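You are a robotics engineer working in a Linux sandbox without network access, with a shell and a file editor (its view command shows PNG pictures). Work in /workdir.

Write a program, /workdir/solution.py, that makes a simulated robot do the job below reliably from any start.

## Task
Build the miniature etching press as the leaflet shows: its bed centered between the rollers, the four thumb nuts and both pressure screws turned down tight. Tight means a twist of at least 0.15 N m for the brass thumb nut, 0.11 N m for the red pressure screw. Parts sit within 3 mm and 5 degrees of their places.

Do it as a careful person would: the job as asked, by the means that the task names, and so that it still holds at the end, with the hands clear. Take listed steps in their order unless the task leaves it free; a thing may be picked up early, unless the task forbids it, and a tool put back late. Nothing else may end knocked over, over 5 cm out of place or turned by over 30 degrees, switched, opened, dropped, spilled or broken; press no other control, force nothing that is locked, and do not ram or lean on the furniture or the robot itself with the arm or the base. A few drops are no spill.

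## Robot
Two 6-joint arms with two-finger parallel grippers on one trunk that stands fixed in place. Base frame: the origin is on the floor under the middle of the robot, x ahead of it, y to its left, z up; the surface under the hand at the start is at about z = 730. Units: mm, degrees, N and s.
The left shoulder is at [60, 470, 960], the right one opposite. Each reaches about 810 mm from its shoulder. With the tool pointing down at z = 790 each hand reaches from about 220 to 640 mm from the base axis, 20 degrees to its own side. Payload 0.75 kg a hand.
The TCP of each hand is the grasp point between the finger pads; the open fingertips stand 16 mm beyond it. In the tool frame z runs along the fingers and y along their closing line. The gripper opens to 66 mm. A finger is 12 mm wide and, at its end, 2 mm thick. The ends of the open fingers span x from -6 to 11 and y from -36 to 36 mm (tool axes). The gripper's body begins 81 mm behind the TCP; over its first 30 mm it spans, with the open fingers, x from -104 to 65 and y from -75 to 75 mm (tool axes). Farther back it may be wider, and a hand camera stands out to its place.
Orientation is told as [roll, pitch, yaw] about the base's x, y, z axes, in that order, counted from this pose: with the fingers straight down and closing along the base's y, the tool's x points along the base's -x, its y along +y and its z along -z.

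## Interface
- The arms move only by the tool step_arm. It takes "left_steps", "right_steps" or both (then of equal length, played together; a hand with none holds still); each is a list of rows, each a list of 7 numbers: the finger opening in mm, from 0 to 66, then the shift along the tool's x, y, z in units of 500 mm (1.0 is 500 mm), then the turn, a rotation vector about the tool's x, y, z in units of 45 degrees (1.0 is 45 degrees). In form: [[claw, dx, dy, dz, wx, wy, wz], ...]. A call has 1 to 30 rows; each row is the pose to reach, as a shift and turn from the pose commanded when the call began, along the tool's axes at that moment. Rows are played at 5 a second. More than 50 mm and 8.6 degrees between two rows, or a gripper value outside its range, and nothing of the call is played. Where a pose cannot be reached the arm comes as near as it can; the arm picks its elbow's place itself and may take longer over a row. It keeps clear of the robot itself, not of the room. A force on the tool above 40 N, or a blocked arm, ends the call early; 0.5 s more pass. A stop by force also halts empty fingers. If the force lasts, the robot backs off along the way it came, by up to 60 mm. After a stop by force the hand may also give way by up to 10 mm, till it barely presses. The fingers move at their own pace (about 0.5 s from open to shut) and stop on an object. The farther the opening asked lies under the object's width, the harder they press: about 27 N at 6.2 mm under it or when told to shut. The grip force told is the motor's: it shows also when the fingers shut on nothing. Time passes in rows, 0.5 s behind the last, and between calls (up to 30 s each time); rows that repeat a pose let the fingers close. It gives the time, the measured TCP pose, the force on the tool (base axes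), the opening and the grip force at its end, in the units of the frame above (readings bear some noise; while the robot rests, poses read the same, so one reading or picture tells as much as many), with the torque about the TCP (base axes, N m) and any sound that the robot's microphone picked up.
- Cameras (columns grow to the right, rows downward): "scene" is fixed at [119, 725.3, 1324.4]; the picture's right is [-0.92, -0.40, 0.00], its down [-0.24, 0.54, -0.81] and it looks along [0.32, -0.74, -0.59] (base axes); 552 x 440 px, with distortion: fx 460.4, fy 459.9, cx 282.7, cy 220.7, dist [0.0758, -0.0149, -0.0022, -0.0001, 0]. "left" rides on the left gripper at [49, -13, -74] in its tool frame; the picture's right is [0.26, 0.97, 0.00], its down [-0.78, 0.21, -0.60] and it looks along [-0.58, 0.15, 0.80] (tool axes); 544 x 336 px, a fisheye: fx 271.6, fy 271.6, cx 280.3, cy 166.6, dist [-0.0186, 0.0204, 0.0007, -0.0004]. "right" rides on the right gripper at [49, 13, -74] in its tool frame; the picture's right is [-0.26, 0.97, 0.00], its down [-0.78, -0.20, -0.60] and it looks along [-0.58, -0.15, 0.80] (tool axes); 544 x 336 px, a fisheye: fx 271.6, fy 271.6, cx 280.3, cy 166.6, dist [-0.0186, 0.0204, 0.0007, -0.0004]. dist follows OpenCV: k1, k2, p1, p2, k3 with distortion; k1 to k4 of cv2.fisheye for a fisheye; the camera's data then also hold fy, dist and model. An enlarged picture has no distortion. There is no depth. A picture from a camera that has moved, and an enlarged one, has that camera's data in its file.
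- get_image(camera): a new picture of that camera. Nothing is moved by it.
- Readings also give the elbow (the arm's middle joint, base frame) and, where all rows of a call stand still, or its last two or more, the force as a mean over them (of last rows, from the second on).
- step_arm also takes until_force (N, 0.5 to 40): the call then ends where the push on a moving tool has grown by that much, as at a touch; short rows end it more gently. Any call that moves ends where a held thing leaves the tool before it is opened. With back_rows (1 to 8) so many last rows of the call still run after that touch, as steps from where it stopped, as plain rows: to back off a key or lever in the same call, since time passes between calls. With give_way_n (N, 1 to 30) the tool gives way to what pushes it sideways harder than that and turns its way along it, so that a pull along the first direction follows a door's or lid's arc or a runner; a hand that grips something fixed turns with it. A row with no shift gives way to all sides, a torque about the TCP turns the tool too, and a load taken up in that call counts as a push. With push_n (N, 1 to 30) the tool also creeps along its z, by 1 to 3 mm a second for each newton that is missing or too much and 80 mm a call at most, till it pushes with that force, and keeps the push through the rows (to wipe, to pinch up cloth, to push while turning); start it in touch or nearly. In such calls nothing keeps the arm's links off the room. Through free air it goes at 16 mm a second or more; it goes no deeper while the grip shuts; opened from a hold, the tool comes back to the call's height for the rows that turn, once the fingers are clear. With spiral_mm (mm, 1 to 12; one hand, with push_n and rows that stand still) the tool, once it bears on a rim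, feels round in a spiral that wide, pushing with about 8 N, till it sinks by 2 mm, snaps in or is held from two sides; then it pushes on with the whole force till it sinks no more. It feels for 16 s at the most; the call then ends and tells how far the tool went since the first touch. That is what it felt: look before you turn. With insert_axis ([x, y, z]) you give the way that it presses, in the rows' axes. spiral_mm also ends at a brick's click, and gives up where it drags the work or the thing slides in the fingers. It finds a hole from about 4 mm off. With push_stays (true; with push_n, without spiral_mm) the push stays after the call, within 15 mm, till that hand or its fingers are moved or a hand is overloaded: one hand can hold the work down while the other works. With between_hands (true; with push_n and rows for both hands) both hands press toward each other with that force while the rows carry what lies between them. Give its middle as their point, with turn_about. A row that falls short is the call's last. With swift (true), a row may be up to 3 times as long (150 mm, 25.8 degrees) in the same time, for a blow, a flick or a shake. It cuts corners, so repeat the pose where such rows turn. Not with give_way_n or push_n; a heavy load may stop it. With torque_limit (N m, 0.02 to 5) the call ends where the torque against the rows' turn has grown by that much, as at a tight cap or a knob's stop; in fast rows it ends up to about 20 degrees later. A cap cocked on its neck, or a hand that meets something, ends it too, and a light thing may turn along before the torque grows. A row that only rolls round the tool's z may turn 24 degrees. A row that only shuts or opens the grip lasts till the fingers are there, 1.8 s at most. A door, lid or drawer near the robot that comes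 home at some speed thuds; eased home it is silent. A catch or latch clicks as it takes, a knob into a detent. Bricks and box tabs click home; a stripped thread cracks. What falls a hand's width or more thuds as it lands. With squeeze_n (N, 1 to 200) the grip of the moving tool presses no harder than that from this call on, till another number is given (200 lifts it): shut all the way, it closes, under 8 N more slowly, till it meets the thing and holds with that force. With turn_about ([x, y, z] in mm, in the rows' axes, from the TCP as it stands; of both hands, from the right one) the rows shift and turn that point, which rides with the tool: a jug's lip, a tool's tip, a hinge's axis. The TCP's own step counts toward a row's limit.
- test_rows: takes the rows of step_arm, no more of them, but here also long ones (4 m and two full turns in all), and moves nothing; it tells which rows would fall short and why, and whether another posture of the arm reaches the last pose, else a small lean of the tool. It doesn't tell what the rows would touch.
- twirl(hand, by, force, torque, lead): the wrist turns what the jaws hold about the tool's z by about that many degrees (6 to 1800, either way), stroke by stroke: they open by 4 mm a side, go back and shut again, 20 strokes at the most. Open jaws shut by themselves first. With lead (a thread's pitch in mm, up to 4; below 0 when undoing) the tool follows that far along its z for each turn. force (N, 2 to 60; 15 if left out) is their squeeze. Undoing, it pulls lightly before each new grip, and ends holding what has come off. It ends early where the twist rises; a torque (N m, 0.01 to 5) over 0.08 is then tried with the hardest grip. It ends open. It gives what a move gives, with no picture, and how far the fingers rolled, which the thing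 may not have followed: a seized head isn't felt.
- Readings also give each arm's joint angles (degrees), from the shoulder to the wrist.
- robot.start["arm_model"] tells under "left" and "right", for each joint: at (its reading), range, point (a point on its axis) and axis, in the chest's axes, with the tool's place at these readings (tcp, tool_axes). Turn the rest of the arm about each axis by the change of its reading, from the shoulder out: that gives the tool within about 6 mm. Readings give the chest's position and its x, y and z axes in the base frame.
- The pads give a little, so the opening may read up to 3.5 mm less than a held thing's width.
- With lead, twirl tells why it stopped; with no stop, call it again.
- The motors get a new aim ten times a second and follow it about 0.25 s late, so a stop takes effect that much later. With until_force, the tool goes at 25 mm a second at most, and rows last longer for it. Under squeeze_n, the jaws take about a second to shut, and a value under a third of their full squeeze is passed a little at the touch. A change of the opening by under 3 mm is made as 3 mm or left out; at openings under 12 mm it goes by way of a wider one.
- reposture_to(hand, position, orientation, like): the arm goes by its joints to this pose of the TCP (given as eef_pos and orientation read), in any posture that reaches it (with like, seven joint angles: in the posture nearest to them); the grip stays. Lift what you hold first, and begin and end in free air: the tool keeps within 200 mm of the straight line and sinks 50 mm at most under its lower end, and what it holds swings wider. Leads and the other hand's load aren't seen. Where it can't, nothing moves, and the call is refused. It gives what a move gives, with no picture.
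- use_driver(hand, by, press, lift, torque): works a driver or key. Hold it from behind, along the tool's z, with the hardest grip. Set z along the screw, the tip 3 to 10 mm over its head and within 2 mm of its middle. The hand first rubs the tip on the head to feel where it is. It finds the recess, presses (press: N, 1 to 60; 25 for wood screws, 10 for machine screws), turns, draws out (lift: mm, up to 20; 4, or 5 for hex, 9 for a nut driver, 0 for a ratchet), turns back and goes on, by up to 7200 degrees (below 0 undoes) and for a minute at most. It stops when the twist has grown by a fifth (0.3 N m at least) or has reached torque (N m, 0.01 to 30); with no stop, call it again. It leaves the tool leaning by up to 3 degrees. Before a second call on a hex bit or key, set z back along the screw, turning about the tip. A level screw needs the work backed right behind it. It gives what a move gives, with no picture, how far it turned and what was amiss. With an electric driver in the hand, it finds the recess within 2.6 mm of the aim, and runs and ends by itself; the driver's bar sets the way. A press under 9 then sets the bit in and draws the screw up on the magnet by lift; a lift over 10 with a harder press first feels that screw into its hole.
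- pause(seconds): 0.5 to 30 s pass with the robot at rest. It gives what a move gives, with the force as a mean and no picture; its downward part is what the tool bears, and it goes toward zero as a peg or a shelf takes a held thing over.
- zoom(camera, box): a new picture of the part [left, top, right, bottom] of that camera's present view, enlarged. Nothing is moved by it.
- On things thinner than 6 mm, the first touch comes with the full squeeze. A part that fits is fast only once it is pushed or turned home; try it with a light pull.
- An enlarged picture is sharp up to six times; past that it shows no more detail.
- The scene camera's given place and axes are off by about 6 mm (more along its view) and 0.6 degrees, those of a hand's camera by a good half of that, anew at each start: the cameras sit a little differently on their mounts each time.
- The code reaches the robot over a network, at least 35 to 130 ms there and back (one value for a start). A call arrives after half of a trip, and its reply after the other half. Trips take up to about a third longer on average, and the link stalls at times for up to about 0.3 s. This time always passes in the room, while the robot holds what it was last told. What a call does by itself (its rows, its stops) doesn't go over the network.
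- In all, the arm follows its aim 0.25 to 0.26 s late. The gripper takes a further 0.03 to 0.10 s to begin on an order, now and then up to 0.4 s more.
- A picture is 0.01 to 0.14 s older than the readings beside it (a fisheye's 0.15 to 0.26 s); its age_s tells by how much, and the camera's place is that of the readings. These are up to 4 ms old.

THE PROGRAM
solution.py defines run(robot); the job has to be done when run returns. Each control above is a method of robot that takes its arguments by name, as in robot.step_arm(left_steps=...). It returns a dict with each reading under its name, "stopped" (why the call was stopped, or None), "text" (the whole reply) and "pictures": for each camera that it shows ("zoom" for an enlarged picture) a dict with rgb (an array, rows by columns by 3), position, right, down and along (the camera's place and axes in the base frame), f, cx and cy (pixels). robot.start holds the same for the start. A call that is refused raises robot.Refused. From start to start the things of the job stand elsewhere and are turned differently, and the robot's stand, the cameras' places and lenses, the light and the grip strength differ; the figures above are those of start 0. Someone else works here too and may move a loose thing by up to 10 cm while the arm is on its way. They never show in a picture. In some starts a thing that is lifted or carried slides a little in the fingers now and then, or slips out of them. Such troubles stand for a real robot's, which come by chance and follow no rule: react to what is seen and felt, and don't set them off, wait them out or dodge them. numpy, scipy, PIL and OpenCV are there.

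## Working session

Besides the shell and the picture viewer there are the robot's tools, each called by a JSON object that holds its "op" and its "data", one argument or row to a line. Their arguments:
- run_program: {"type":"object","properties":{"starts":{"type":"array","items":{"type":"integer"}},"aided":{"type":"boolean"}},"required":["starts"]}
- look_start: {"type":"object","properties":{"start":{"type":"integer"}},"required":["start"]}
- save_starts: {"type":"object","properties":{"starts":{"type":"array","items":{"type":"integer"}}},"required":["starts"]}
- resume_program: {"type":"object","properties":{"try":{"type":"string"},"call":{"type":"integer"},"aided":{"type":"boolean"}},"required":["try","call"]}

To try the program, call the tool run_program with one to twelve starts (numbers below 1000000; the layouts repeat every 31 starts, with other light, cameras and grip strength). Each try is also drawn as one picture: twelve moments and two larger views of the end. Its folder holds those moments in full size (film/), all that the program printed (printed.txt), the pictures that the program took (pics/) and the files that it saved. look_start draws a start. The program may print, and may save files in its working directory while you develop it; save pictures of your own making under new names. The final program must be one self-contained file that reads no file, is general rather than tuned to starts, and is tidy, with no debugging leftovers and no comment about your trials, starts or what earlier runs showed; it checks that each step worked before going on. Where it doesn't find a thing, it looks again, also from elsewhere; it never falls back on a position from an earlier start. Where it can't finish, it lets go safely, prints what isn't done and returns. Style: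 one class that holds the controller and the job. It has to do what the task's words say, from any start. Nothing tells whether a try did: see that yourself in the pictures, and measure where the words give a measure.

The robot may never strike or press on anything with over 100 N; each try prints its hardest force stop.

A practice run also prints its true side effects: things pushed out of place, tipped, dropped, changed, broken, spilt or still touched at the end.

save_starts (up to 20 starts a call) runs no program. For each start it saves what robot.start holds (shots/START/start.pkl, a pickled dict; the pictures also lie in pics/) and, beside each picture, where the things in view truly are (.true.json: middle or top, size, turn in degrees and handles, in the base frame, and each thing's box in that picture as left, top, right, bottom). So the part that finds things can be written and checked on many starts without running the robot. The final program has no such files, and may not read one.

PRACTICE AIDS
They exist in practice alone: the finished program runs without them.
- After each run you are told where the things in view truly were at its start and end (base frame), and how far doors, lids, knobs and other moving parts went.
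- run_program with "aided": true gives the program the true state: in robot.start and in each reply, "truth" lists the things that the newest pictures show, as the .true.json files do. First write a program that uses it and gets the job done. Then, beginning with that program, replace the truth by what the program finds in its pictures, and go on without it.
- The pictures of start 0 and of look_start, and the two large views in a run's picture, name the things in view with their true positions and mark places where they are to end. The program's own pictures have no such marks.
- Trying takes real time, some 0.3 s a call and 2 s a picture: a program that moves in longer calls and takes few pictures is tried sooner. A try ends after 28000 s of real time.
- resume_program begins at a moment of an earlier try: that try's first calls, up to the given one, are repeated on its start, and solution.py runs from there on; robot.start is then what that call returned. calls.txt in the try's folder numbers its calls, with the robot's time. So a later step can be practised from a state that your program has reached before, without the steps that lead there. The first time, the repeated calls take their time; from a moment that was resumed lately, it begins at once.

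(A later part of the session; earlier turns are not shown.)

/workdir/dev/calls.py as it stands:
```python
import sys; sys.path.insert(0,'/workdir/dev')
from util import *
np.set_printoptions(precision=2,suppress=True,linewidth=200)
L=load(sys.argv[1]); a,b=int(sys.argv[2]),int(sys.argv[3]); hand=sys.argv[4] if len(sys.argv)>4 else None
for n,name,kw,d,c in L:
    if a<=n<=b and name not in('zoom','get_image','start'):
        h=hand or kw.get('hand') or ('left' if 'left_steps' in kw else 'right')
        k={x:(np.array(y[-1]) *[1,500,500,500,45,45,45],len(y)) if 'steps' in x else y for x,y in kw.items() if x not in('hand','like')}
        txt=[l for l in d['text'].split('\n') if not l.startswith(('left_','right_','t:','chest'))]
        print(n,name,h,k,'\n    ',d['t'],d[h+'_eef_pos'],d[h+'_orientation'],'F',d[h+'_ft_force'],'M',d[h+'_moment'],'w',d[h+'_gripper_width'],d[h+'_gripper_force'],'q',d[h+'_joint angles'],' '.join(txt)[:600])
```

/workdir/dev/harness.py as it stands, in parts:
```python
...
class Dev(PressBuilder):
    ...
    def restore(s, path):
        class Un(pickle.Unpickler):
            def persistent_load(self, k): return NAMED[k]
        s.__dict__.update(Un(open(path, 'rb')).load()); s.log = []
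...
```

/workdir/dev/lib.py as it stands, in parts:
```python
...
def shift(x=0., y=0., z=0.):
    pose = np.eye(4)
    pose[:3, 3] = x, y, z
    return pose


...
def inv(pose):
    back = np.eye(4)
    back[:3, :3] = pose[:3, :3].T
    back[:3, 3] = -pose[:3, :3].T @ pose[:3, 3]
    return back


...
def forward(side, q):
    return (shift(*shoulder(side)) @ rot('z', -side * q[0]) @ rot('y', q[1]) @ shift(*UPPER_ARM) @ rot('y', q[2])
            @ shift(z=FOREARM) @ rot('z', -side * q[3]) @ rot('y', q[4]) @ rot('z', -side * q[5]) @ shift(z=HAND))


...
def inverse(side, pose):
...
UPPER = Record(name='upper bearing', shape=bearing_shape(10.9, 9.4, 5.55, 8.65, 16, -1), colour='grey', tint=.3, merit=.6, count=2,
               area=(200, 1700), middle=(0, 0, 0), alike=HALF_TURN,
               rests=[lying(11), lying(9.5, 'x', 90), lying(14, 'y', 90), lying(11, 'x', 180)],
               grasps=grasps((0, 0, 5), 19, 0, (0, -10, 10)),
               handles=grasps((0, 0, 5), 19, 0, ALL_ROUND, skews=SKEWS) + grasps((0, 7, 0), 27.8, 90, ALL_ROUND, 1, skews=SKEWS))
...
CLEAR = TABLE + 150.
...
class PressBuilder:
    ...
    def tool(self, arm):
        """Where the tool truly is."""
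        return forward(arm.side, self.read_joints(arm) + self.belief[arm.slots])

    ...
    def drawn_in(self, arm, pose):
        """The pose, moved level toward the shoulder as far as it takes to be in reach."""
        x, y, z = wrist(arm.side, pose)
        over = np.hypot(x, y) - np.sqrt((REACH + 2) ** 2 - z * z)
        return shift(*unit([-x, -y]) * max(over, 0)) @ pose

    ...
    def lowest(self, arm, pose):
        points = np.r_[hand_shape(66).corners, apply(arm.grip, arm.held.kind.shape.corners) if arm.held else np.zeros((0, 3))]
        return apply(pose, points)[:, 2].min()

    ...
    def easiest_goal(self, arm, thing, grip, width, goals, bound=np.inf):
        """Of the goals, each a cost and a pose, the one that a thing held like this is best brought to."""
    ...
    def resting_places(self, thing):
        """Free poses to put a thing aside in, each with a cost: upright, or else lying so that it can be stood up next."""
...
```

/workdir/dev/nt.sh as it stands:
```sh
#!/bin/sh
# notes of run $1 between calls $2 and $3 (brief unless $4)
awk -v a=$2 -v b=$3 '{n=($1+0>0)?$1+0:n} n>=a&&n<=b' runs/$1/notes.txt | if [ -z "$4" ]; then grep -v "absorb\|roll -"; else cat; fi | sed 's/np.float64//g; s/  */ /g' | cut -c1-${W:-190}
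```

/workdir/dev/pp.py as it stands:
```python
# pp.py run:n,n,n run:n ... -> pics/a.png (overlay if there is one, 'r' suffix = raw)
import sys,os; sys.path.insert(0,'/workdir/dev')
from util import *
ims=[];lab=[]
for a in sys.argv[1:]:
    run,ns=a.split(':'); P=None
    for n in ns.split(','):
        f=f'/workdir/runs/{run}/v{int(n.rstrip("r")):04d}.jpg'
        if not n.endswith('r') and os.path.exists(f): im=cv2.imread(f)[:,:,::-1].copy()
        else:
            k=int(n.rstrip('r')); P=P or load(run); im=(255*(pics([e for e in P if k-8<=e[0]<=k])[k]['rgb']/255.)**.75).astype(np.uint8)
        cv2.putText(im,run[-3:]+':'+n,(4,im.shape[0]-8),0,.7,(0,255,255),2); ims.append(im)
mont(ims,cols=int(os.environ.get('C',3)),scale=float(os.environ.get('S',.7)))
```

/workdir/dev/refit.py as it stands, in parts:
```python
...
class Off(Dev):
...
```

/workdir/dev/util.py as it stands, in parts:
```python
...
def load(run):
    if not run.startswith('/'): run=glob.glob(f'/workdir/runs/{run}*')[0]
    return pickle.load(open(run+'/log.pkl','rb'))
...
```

```bash
cd /workdir; dev/nt.sh 037_start16 880 960 all | grep -v "absorb\|^[0-9]* see " | cut -c1-210
```

```text
880 roll 299 op 16 () 0.08 t 1259 tip [-29.34 -41.65 101.36] left 2 F [0.5, -0.6, 1.5] Mz 0.12 w 18.4 13.9 
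881 roll -298 op 33 () t 1262 tip [-30.34 -43.52 100.51] left 298 F [1.0, 1.9, 0.7] Mz -0.09 w 32.4 0.1 
882 see_seated True thumb nut [-29.26 -41.77 104.54] tilt 0.8
883 roll 298 op 16 () 0.08 t 1268 tip [-29.51 -43.43 99.92] left 1 F [0.7, 1.4, 1.0] Mz 0.14 w 18.4 15.2 
884 roll -299 op 33 () t 1271 tip [-29.46 -45.07 99.7 ] left 299 F [1.0, 2.5, 1.2] Mz -0.03 w 32.5 0.0 
885 NOT SEEN thumb nut s0.34 n428 t0.78 b0.00 [ 0.03 -0.27 -0.65 -0.29 -0.05 0. ]
885 see_seated True thumb nut [-28.82 -42.06 103.84] tilt 0.8
886 roll 299 op 16 () 0.08 t 1278 tip [-29.43 -43.03 99.31] left 1 F [0.4, 1.1, -0.7] Mz 0.1 w 18.4 14.6 
887 roll -299 op 33 () t 1281 tip [-30.06 -45.56 99.48] left 298 F [-1.9, -2.1, 1.0] Mz -0.06 w 32.5 0.0 
888 NOT SEEN thumb nut s0.36 n429 t0.69 b0.00 [ 0.01 -0.12 -0.15 -0.49 -0.49 0. ]
888 see_seated True thumb nut [-29.2 -42.79 103.06] tilt 0.8
889 roll 298 op 16 () 0.08 t 1288 tip [-29.13 -45.99 99.08] left 1 F [2.3, 3.7, 3.5] Mz 0.16 w 18.4 14.9 
890 roll -299 op 33 () t 1291 tip [-29.73 -46.58 99.07] left 299 F [-0.3, -0.7, 0.5] Mz -0.05 w 32.5 0.0 
891 see_seated True thumb nut [-29.07 -43.14 102.32] tilt 0.9
892 roll 299 op 16 () 0.08 t 1299 tip [-29.28 -46.53 98.64] left 2 F [-0.2, 0.0, 2.2] Mz 0.16 w 18.4 14.8 
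893 roll -298 op 33 () t 1302 tip [-28.05 -45.14 98.17] left 299 F [1.9, 4.0, 0.0] Mz -0.04 w 32.5 0.1 
894 NOT SEEN thumb nut s0.28 n429 t0.59 b0.00 [-0.17 0.09 -0.26 -0.19 -0.16 0. ]
894 see_seated True thumb nut [-28.32 -43.7 102.1 ] tilt 1.0
895 roll 299 op 16 () 0.08 t 1308 tip [-29.16 -45.83 97.95] left 1 F [0.6, 1.8, 0.0] Mz 0.15 w 18.4 15.6 
896 roll -299 op 33 () t 1311 tip [-28.92 -44.55 97.65] left 299 F [2.6, 4.4, -0.3] Mz -0.07 w 32.5 0.0 
897 see_seated True thumb nut [-28.35 -43.65 100.91] tilt 0.7
898 roll 299 op 16 () 0.08 t 1318 tip [-29.08 -44.09 97.28] left 2 F [-0.2, 1.1, -0.2] Mz -0.16 w 18.4 14.0 stopped in row 14 (right hand): the torque grew by the amount asked; the commanded
899 roll -298 op 33 () t 1321 tip [-29.39 -44.65 97.26] left 300 F [-2.0, -2.1, 0.2] Mz -0.13 w 32.5 0.1 
900 NOT SEEN thumb nut s0.38 n427 t0.66 b0.00 [-0.17 -0.19 -0.29 -0.14 -0.3 -0. ]
900 see_seated True thumb nut [-28.68 -44.68 99.84] tilt 0.8
901 roll 6 op 33 (4,) t 1323 tip [-29.57 -45.19 97.36] left 295 F [-2.8, -5.3, -0.7] Mz 0.1 w 32.5 0.2 
902 roll 6 op 33 (4,) t 1324 tip [-29.67 -45.3 97.36] left 289 F [-1.5, -3.2, -0.4] Mz 0.13 w 32.5 0.0 
903 roll 6 op 33 (4,) t 1325 tip [-29.58 -45.18 97.35] left 283 F [-0.3, -0.2, -0.1] Mz 0.13 w 32.5 0.0 
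904 roll 6 op 0 (4,) t 1327 tip [-29.69 -44.75 97.46] left 278 F [0.0, -0.4, -0.3] Mz 0.37 w 18.6 33.0 
905 roll 6 op 0 (4,) t 1328 tip [-28.62 -44.59 97.29] left 271 F [2.4, 0.6, 0.6] Mz 0.32 w 18.8 32.5 
906 roll 6 op 0 (4,) t 1329 tip [-27.88 -44.58 97.21] left 265 F [3.3, 5.0, 2.8] Mz 0.29 w 18.8 33.3 
907 roll 6 op 0 (4,) t 1330 tip [-28.72 -44.71 97.29] left 259 F [-1.4, -1.9, 0.8] Mz 0.22 w 18.6 32.7 
909 roll -41 op 33 () t 1333 tip [-28.88 -44.31 97.27] left 299 F [1.5, 3.7, 0.0] Mz -0.13 w 32.5 0.1 
910 see_seated True thumb nut [-28.55 -44.44 99.63] tilt 0.6
911 !!!! FAILED RuntimeError('stopped in row 7 (right hand): the held thing left the tool; the commanded pose is now the measured one') t 1335.5 ['screw_on', 'turn_down', 'roll', 'roll', 'fo
914 rise 53 [ 0.36 -0.27 57.6 ]
918 NOT SEEN thumb nut s0.14 n426 t0.59 b0.00 [-0.22 -0.09 0.19 0.2 -0.31 -0. ]
918 see_seated True thumb nut [-30.06 -42.08 101.1 ] tilt 0.4
920 hop err [-0.68 3.8 0.89] [-0.08 -0.78 -0.29] droop [ 0.3 0.47 0.17 -0.01 -0.03 0.01]
922 see_seated True thumb nut [-29.63 -41.69 100.15] tilt 0.2
923 hop err [ 0.7 0.88 -0.09] [-0.11 0.01 -0.04] droop [ 0.26 0.59 -0.03 0.06 0.05 -0.09]
925 see_seated True thumb nut [-29.66 -41.76 100.58] tilt 0.7
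926 sink 10.9 short 0.1 moved [ -0.47 -0.72 -10.78] F [0.3, 1.1, 4.0]
927 roll 150 op 16 () 0.08 t 1355 tip [-28.98 -41.42 99.16] left 137 F [-0.3, 0.9, -0.6] Mz -0.05 w 18.6 15.7 stopped in row 3 (right hand): the torque grew by the amount asked; the commande
928 roll -163 op 33 () t 1357 tip [-28.45 -41.2 99.07] left 299 F [1.4, 2.3, -0.9] Mz -0.13 w 32.5 0.0 
929 NOT SEEN thumb nut s0.23 n427 t0.66 b0.00 [-0.06 -0.12 -0.34 -0.22 -0.07 -0. ]
929 see_seated True thumb nut [-28.68 -41.6 100.38] tilt 0.3
930 roll 6 op 33 (4,) t 1359 tip [-28.54 -41.76 99.07] left 295 F [-0.3, -0.8, 0.1] Mz 0.12 w 32.5 0.1 
931 roll 6 op 33 (4,) t 1360 tip [-28.35 -41.42 99.07] left 289 F [1.1, 1.0, 0.0] Mz 0.11 w 32.5 0.1 
932 roll 6 op 33 (4,) t 1361 tip [-28.34 -41.3 99.08] left 283 F [-0.5, -1.0, -0.3] Mz 0.1 w 32.5 0.1 
933 roll 6 op 0 (4,) t 1363 tip [-27.92 -41.43 99.08] left 278 F [1.7, 1.6, 1.0] Mz 0.39 w 18.1 33.5 
934 roll 6 op 0 (4,) t 1364 tip [-27.31 -41.86 99.32] left 271 F [2.7, 0.1, -0.1] Mz 0.36 w 18.4 33.3 
935 roll 6 op 0 (4,) t 1365 tip [-26.28 -42.35 99.22] left 265 F [0.7, -0.9, 0.2] Mz 0.16 w 18.3 33.6 
936 roll 6 op 0 (4,) t 1366 tip [-25.22 -43.18 99.32] left 259 F [2.2, -1.1, 1.3] Mz 0.21 w 17.8 33.3 
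938 roll -41 op 33 () t 1368 tip [-26.51 -41.62 98.98] left 299 F [2.0, 2.4, -0.1] Mz -0.07 w 32.9 0.1 
939 see_seated True thumb nut [-28.91 -41.27 100.45] tilt 0.4
940 !!!! FAILED RuntimeError('stopped in row 5 (right hand): the held thing left the tool; the commanded pose is now the measured one') t 1371.3 ['screw_on', 'turn_down', 'roll', 'roll', 'fo
943 rise 52 [-0. -0.29 58.33]
947 NOT SEEN thumb nut s0.29 n429 t0.75 b0.00 [ 0.2 0.1 -0.49 -0.65 0.02 -0. ]
947 see_seated True thumb nut [-29.85 -42.15 101.48] tilt 0.6
949 hop err [-0.4 3.51 1.52] [ 0.15 -0.56 -0.17] droop [ 0.28 0.53 -0.07 -0.09 0.37 0.15]
951 NOT SEEN thumb nut s0.32 n426 t0.58 b0.00 [-0.17 0.01 0.3 0.23 0.69 -0. ]
951 see_seated True thumb nut [-30.56 -42.34 100.52] tilt 0.2
952 hop err [ 0.14 -0.3 -0.82] [-0.12 -0.16 -0.07] droop [ 0.23 0.5 0.09 -0. 0.15 0.02]
954 see_seated True thumb nut [-29.86 -41.77 100.12] tilt 0.6
955 sink 11.1 short -0.0 moved [ 0.17 0.47 -11.1 ] F [0.9, 2.1, 2.7]
956 roll 164 op 16 () 0.08 t 1392 tip [-31.97 -43.02 97.92] left 128 F [-1.3, -1.3, 0.3] Mz -0.11 w 18.8 15.5 stopped in row 4 (right hand): the torque grew by the amount asked; the commande
957 roll -172 op 33 () t 1395 tip [-30.47 -42.85 97.95] left 299 F [-0.2, 0.7, 0.2] Mz -0.13 w 32.7 0.0 
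958 see_seated True thumb nut [-29.46 -41.63 100.3 ] tilt 0.4
959 roll 6 op 33 (4,) t 1396 tip [-30.28 -42.42 97.96] left 295 F [1.9, 2.4, -0.8] Mz 0.17 w 32.7 0.0 
960 roll 6 op 33 (4,) t 1398 tip [-29.98 -41.64 97.97] left 289 F [1.2, 3.2, 0.6] Mz 0.13 w 32.7 0.0 
```

```bash
cd /workdir; cat dev/util.py | head -30; sed -i 's#glob.glob(f./workdir/runs/{run}\*.)\[0\]#sorted(glob.glob(f"/workdir/runs/{run}*"))[0]#' dev/refit.py; grep -n "glob" dev/refit.py dev/pp.py dev/calls.py
```

```text
import pickle,cv2,numpy as np,glob
def load(run):
    if not run.startswith('/'): run=glob.glob(f'/workdir/runs/{run}*')[0]
    return pickle.load(open(run+'/log.pkl','rb'))
def pics(L):
    out={};last=None
    for e in L:
        n,name,kw,d,c=e[:5]
        if 'left_eef_pos' in d: last=d
        for k,p in d['pics'].items():
            if 'png' not in p: continue
            p=dict(p);p['rgb']=cv2.imdecode(p['png'],1)[:,:,::-1];p['cam']=kw.get('camera',k);p['read']=last;p['cmd']=c;p['n']=n
            out[n if n else k]=p
    return out
def mont(ims,out='/workdir/pics/a.png',cols=3,scale=1,labels=None,gamma=1):
    ims=[cv2.resize(np.ascontiguousarray(i),None,fx=scale,fy=scale,interpolation=cv2.INTER_AREA if scale<1 else cv2.INTER_CUBIC) for i in ims]
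    w=max(i.shape[1] for i in ims);h=max(i.shape[0] for i in ims);rows=(len(ims)+cols-1)//cols
    M=np.zeros((h*rows,w*cols,3),np.uint8)
    for k,i in enumerate(ims):
        if gamma!=1: i=(255*(i/255.)**gamma).astype(np.uint8)
        if labels is not None: cv2.putText(i,str(labels[k]),(4,18),0,.6,(255,255,0),2)
        M[k//cols*h:k//cols*h+i.shape[0],k%cols*w:k%cols*w+i.shape[1]]=i
    cv2.imwrite(out,M[:,:,::-1])
def draw(v,items,im=None,scale=1):
    """items: (shape,pose,blockers)"""
    from geo import apply
    im=(255*(v.rgb/255.)**.7).astype(np.uint8) if im is None else im
    if scale!=1: im=cv2.resize(im,None,fx=scale,fy=scale,interpolation=cv2.INTER_CUBIC)
    for k,(s,T,bl) in enumerate(items):
        p,w=v.visible(s,T,bl,spacing=4/scale**.5)
dev/refit.py:1:import sys,glob; sys.path.insert(0,'/workdir/dev')
dev/refit.py:15:    d=sorted(glob.glob(f"/workdir/runs/{run}*"))[0]
```

```bash
cd /workdir; sed -i "s#run=glob.glob(f'/workdir/runs/{run}\*')\[0\]#run=sorted(glob.glob(f'/workdir/runs/{run}*'))[0]#" dev/util.py; cat > /tmp/a.py <<'E'
exec(open('dev/refit.py').read())
L=load('037_start1')
for n,name,kw,d,x in L[519:]:
    if n in (521,523,524,525,530,535,538,539,540): print(n,name,{k:np.round(v,1).tolist() if k in('position','orientation','like') else '' for k,v in kw.items()},d.get('left_eef_pos'),d.get('left_orientation'),d.get('left_joint angles'),d.get('right_eef_pos'),d['text'][:0])
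s=Off.__new__(Off); s.restore('runs/037_start1/state_506.pkl')
e=[e for e in L if e[0]==521][0]; s.reading=e[3]; s.belief=e[4]['belief']; s.n=0
arm=s.left; arm.held=[t for t in s.things if t.kind is UPPER and not t.done][0]; arm.grip=[e for e in L if e[0]==523][0][4]['arms']['left']['grip']; arm.span=18.6
c,goal=s.easiest_goal(arm,arm.held,arm.grip,arm.span,s.resting_places(arm.held))
pose=shift(z=60)@goal@inv(arm.grip); print(c,goal,pose, inverse(1,pose), inverse(1,s.tool(arm)))
ends=[s.tool(arm),pose]; level=CLEAR
for extra in range(0, 100, 10):
    start, goal = (s.drawn_in(arm, shift(z=max(0, level + extra - s.lowest(arm, p))) @ p) for p in ends)
    way = np.linspace(inverse(arm.side, start), inverse(arm.side, goal), 9)
    print(extra,start[:3,3],goal[:3,3],np.array([forward(1,q)[2,3] for q in way]))
    if min(s.lowest(arm, forward(arm.side, q)) for q in way) > level - 8: break
E
python3 /tmp/a.py; dev/nt.sh 037_start1 530 545 | cut -c1-120
```

```text
521 step_arm {'left_steps': ''} [735.8, 276.0, 799.9] [4.3, 51.8, 150.1] [10.7, 59.9, 0.0, 57.0, 55.5, 23.5, 114.4] [334.7, -452.2, 954.6] 
523 step_arm {'left_steps': ''} [733.5, 273.9, 959.5] [5.7, 49.9, 150.3] [10.6, 47.9, 0.0, 47.7, 31.1, 41.7, 142.7] [334.7, -452.5, 954.8] 
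524 step_arm {'right_steps': ''} [733.3, 273.9, 960.0] [5.7, 49.8, 150.1] [10.6, 47.9, 0.0, 47.6, 31.0, 42.0, 142.8] [335.3, -452.8, 954.7] 
525 step_arm {'left_steps': ''} [733.2, 273.8, 971.3] [5.5, 49.4, 149.7] [10.6, 47.9, 0.0, 45.2, 29.6, 44.5, 144.4] [335.3, -452.8, 954.7] 
530 step_arm {'right_steps': ''} [732.7, 274.2, 971.5] [5.3, 48.3, 149.1] [10.6, 48.6, 0.0, 43.4, 28.3, 46.5, 145.4] [334.8, -452.8, 954.6] 
535 step_arm {'right_steps': ''} [730.4, 275.2, 973.0] [5.2, 46.7, 148.7] [10.6, 49.1, 0.0, 41.3, 26.7, 49.4, 146.9] [334.8, -452.8, 954.6] 
538 step_arm {'right_steps': ''} [729.9, 275.3, 973.6] [5.1, 46.3, 148.3] [10.6, 49.3, 0.0, 40.6, 26.4, 50.3, 147.0] [334.8, -452.8, 954.6] 
539 reposture_to {'hand': '', 'position': [334.7, -453.2, 959.2], 'orientation': [-1.5, -2.5, 2.0], 'like': [4.7, -13.9, 0.0, 124.7, -1.8, 66.7, 3.4]} [729.9, 275.3, 973.6] [5.1, 46.3, 148.3] [10.6, 49.3, 0.0, 40.6, 26.4, 50.3, 147.0] [333.9, -452.5, 955.0] 
540 step_arm {'right_steps': ''} [729.9, 275.3, 973.6] [5.0, 46.3, 148.3] [10.6, 49.3, 0.0, 40.6, 26.4, 50.3, 147.0] [333.8, -452.5, 954.9] 
4.875991506152629 [[  1.  -0.   0. 440.]
 [ -0.   1.  -0. 480.]
 [  0.  -0.   1. 741.]
 [  0.   0.   0.   1.]] [[ -0.66   0.01  -0.75 457.92]
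 [  0.01   1.    -0.   479.8 ]
 [  0.75  -0.01  -0.66 812.96]
 [  0.     0.     0.     1.  ]] [ -1.08  55.26  61.82  -0.71 111.5   -1.83] [ 12.25  59.91  57.23  52.08  23.8  113.14]
0 [727.35 260.04 902.74] [457.92 479.8  902.86] [902.74 879.46 860.55 847.67 842.15 844.86 856.13 875.73 902.86]
10 [727.35 260.04 912.74] [457.92 479.8  912.86] [912.74 889.07 869.97 857.06 851.62 854.46 865.89 885.63 912.86]
20 [727.35 260.04 922.74] [457.92 479.8  922.86] [922.74 898.71 879.43 866.48 861.11 864.08 875.66 895.54 922.86]
30 [727.35 260.04 932.74] [457.92 479.8  932.86] [932.74 908.36 888.91 875.93 870.63 873.72 885.44 905.44 932.86]
40 [727.35 260.04 942.74] [457.92 479.8  942.86] [942.74 918.04 898.42 885.41 880.17 883.38 895.23 915.35 942.86]
50 [727.35 260.04 952.74] [457.92 479.8  952.86] [952.74 927.72 907.95 894.91 889.73 893.05 905.03 925.27 952.86]
60 [727.35 260.04 962.74] [457.92 479.8  962.86] [962.74 937.43 917.51 904.44 899.31 902.74 914.84 935.19 962.86]
70 [727.35 260.04 972.74] [457.92 479.8  972.86] [972.74 947.14 927.08 913.99 908.92 912.45 924.66 945.11 972.86]
80 [727.35 260.04 982.74] [457.92 479.8  982.86] [982.74 956.87 936.68 923.56 918.54 922.16 934.48 955.03 982.86]
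530 -- aside upper bearing
531 !!!! FAILED Refused('it found no way there; nothing moved') t 671.5 ['lay', 'fetch', 'put_aside', 'put_aside', 'trav
532 -- aside upper bearing
533 !!!! FAILED Refused('it found no way there; nothing moved') t 673.4 ['lay', 'fetch', 'put_aside', 'put_aside', 'trav
533 -- aside upper bearing
534 !!!! FAILED Refused('it found no way there; nothing moved') t 674.4 ['withdraw', 'put_aside', 'put_aside', 'travel',
535 -- aside upper bearing
536 !!!! FAILED Refused('it found no way there; nothing moved') t 676.1 ['withdraw', 'put_aside', 'put_aside', 'travel',
537 -- aside upper bearing
537 !!!! FAILED Refused('it found no way there; nothing moved') t 677.1 ['withdraw', 'put_aside', 'put_aside', 'travel',
540 ==== MARK withdraw t 679.9
```

```bash
cd /workdir; for r in 0 1 4 5 9 16; do echo == $r; grep -h "FAILED\|-- take\|-- move\|MARK survey" runs/037_start$r/notes.txt | sed 's/  */ /g' | cut -c1-110 | head -9; done
```

```text
== 0
95 ==== MARK survey t 78.6
95 -- take right lower bearing [397.38 -47.86 739. ] cost 0.0 tilt 0 t 78.6
101 !!!! FAILED RuntimeError('the lower bearing is not where it was') t 85.6 ['place_frame', 'bring_frame', 'r
104 -- move frame [-189.4 -0. ]
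141 -- move frame [ -0. -44.]
258 -- take left lower bearing [630.95 233.04 739. ] cost 2.2 tilt 10 t 271.0
378 -- take left lower bearing [437.24 480.55 739. ] cost 1.5 tilt 10 t 401.0
506 !!!! FAILED RuntimeError("a lower bearing can't be found") t 539.6 ['lay', 'fetch']
601 !!!! FAILED RuntimeError("a lower bearing can't be found") t 632.6 ['lay', 'fetch']
== 1
96 ==== MARK survey t 83.4
96 -- take right thumb nut [384.89 -22.41 737. ] cost 0.0 tilt 0 t 83.4
118 -- move frame [-200.7 -0. ]
154 -- move frame [ -0. -40.]
175 -- take left lower bearing [387.45 211.16 739. ] cost 1.2 tilt 10 t 196.7
212 -- take left lower bearing [531.08 380.25 739. ] cost 0.0 tilt 0 t 248.2
248 -- take right handwheel roller [ 569.2 -172.54 755. ] cost 0.2 tilt 10 t 296.2
290 -- take left bed [539.1 207.4 734. ] cost 0.5 tilt 10 t 352.7
317 -- take left bed [459.35 423.36 734. ] cost 0.6 tilt 10 t 392.0
== 4
166 ==== MARK survey t 145.8
166 -- move frame [-102.42 -0. ]
198 -- move frame [-12.92 -0. ]
221 -- take right thumb nut [223.5 -64.95 737. ] cost 4.2 tilt 30 t 225.3
247 -- move frame [ -0. -28.]
268 -- take left lower bearing [566.18 246.34 739. ] cost 0.4 tilt 0 t 295.6
300 -- take left lower bearing [369.23 322.39 739. ] cost 0.0 tilt 0 t 340.4
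467 !!!! FAILED RuntimeError("a handwheel roller can't be found") t 500.4 ['lay', 'fetch']
598 !!!! FAILED RuntimeError("a handwheel roller can't be found") t 612.6 ['lay', 'fetch']
== 5
94 ==== MARK survey t 86.8
94 -- move frame [-151.35 -0. ]
127 -- move frame [-12.3 -0. ]
147 -- take right thumb nut [363.13 -60.24 737. ] cost 0.0 tilt 0 t 167.7
176 -- take right thumb nut [278.89 -81.46 737. ] cost 0.0 tilt 0 t 210.6
200 -- move frame [ -0. -95.87]
225 -- take left lower bearing [315.81 248.6 739. ] cost 1.0 tilt 0 t 281.7
266 -- take left lower bearing [716.08 288.33 739. ] cost 5.8 tilt 30 t 342.1
290 -- take left lower bearing [379.78 161.87 739. ] cost 0.0 tilt 0 t 376.9
== 9
90 ==== MARK survey t 77.2
90 -- take left bridge [361.55 101.3 735. ] cost 0.0 tilt 0 t 77.2
116 -- take right lower bearing [489.8 -69.14 739. ] cost 0.4 tilt 10 t 114.6
139 -- move frame [-191.3 -0. ]
176 -- take right thumb nut [327.52 -59.58 737. ] cost 0.0 tilt 0 t 195.8
203 -- move frame [ -0. -40.]
226 -- move frame [0. 7.23]
248 -- take right lower bearing [ 456.74 -478.43 739. ] cost 0.0 tilt 0 t 301.7
287 -- take left lower bearing [517.67 388.24 739. ] cost 0.0 tilt 0 t 352.7
== 16
88 ==== MARK survey t 81.7
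88 -- take right thumb nut [315.66 -41.61 737. ] cost 0.0 tilt 0 t 81.7
94 !!!! FAILED RuntimeError('the thumb nut is not where it was') t 89.0 ['place_frame', 'bring_frame', 'relay'
97 -- take right lower bearing [358.89 -55.04 739. ] cost 0.0 tilt 0 t 95.2
121 -- take right thumb nut [360.2 26.27 737. ] cost 0.4 tilt 10 t 127.2
146 -- move frame [-189.93 -0. ]
182 -- take right lower bearing [ 397.53 -278.82 739. ] cost 0.0 tilt 0 t 210.9
229 -- take left lower bearing [433.78 269.73 739. ] cost 0.0 tilt 0 t 278.6
271 -- take right handwheel roller [ 486.32 -178.99 755. ] cost 0.0 tilt 0 t 337.4
```

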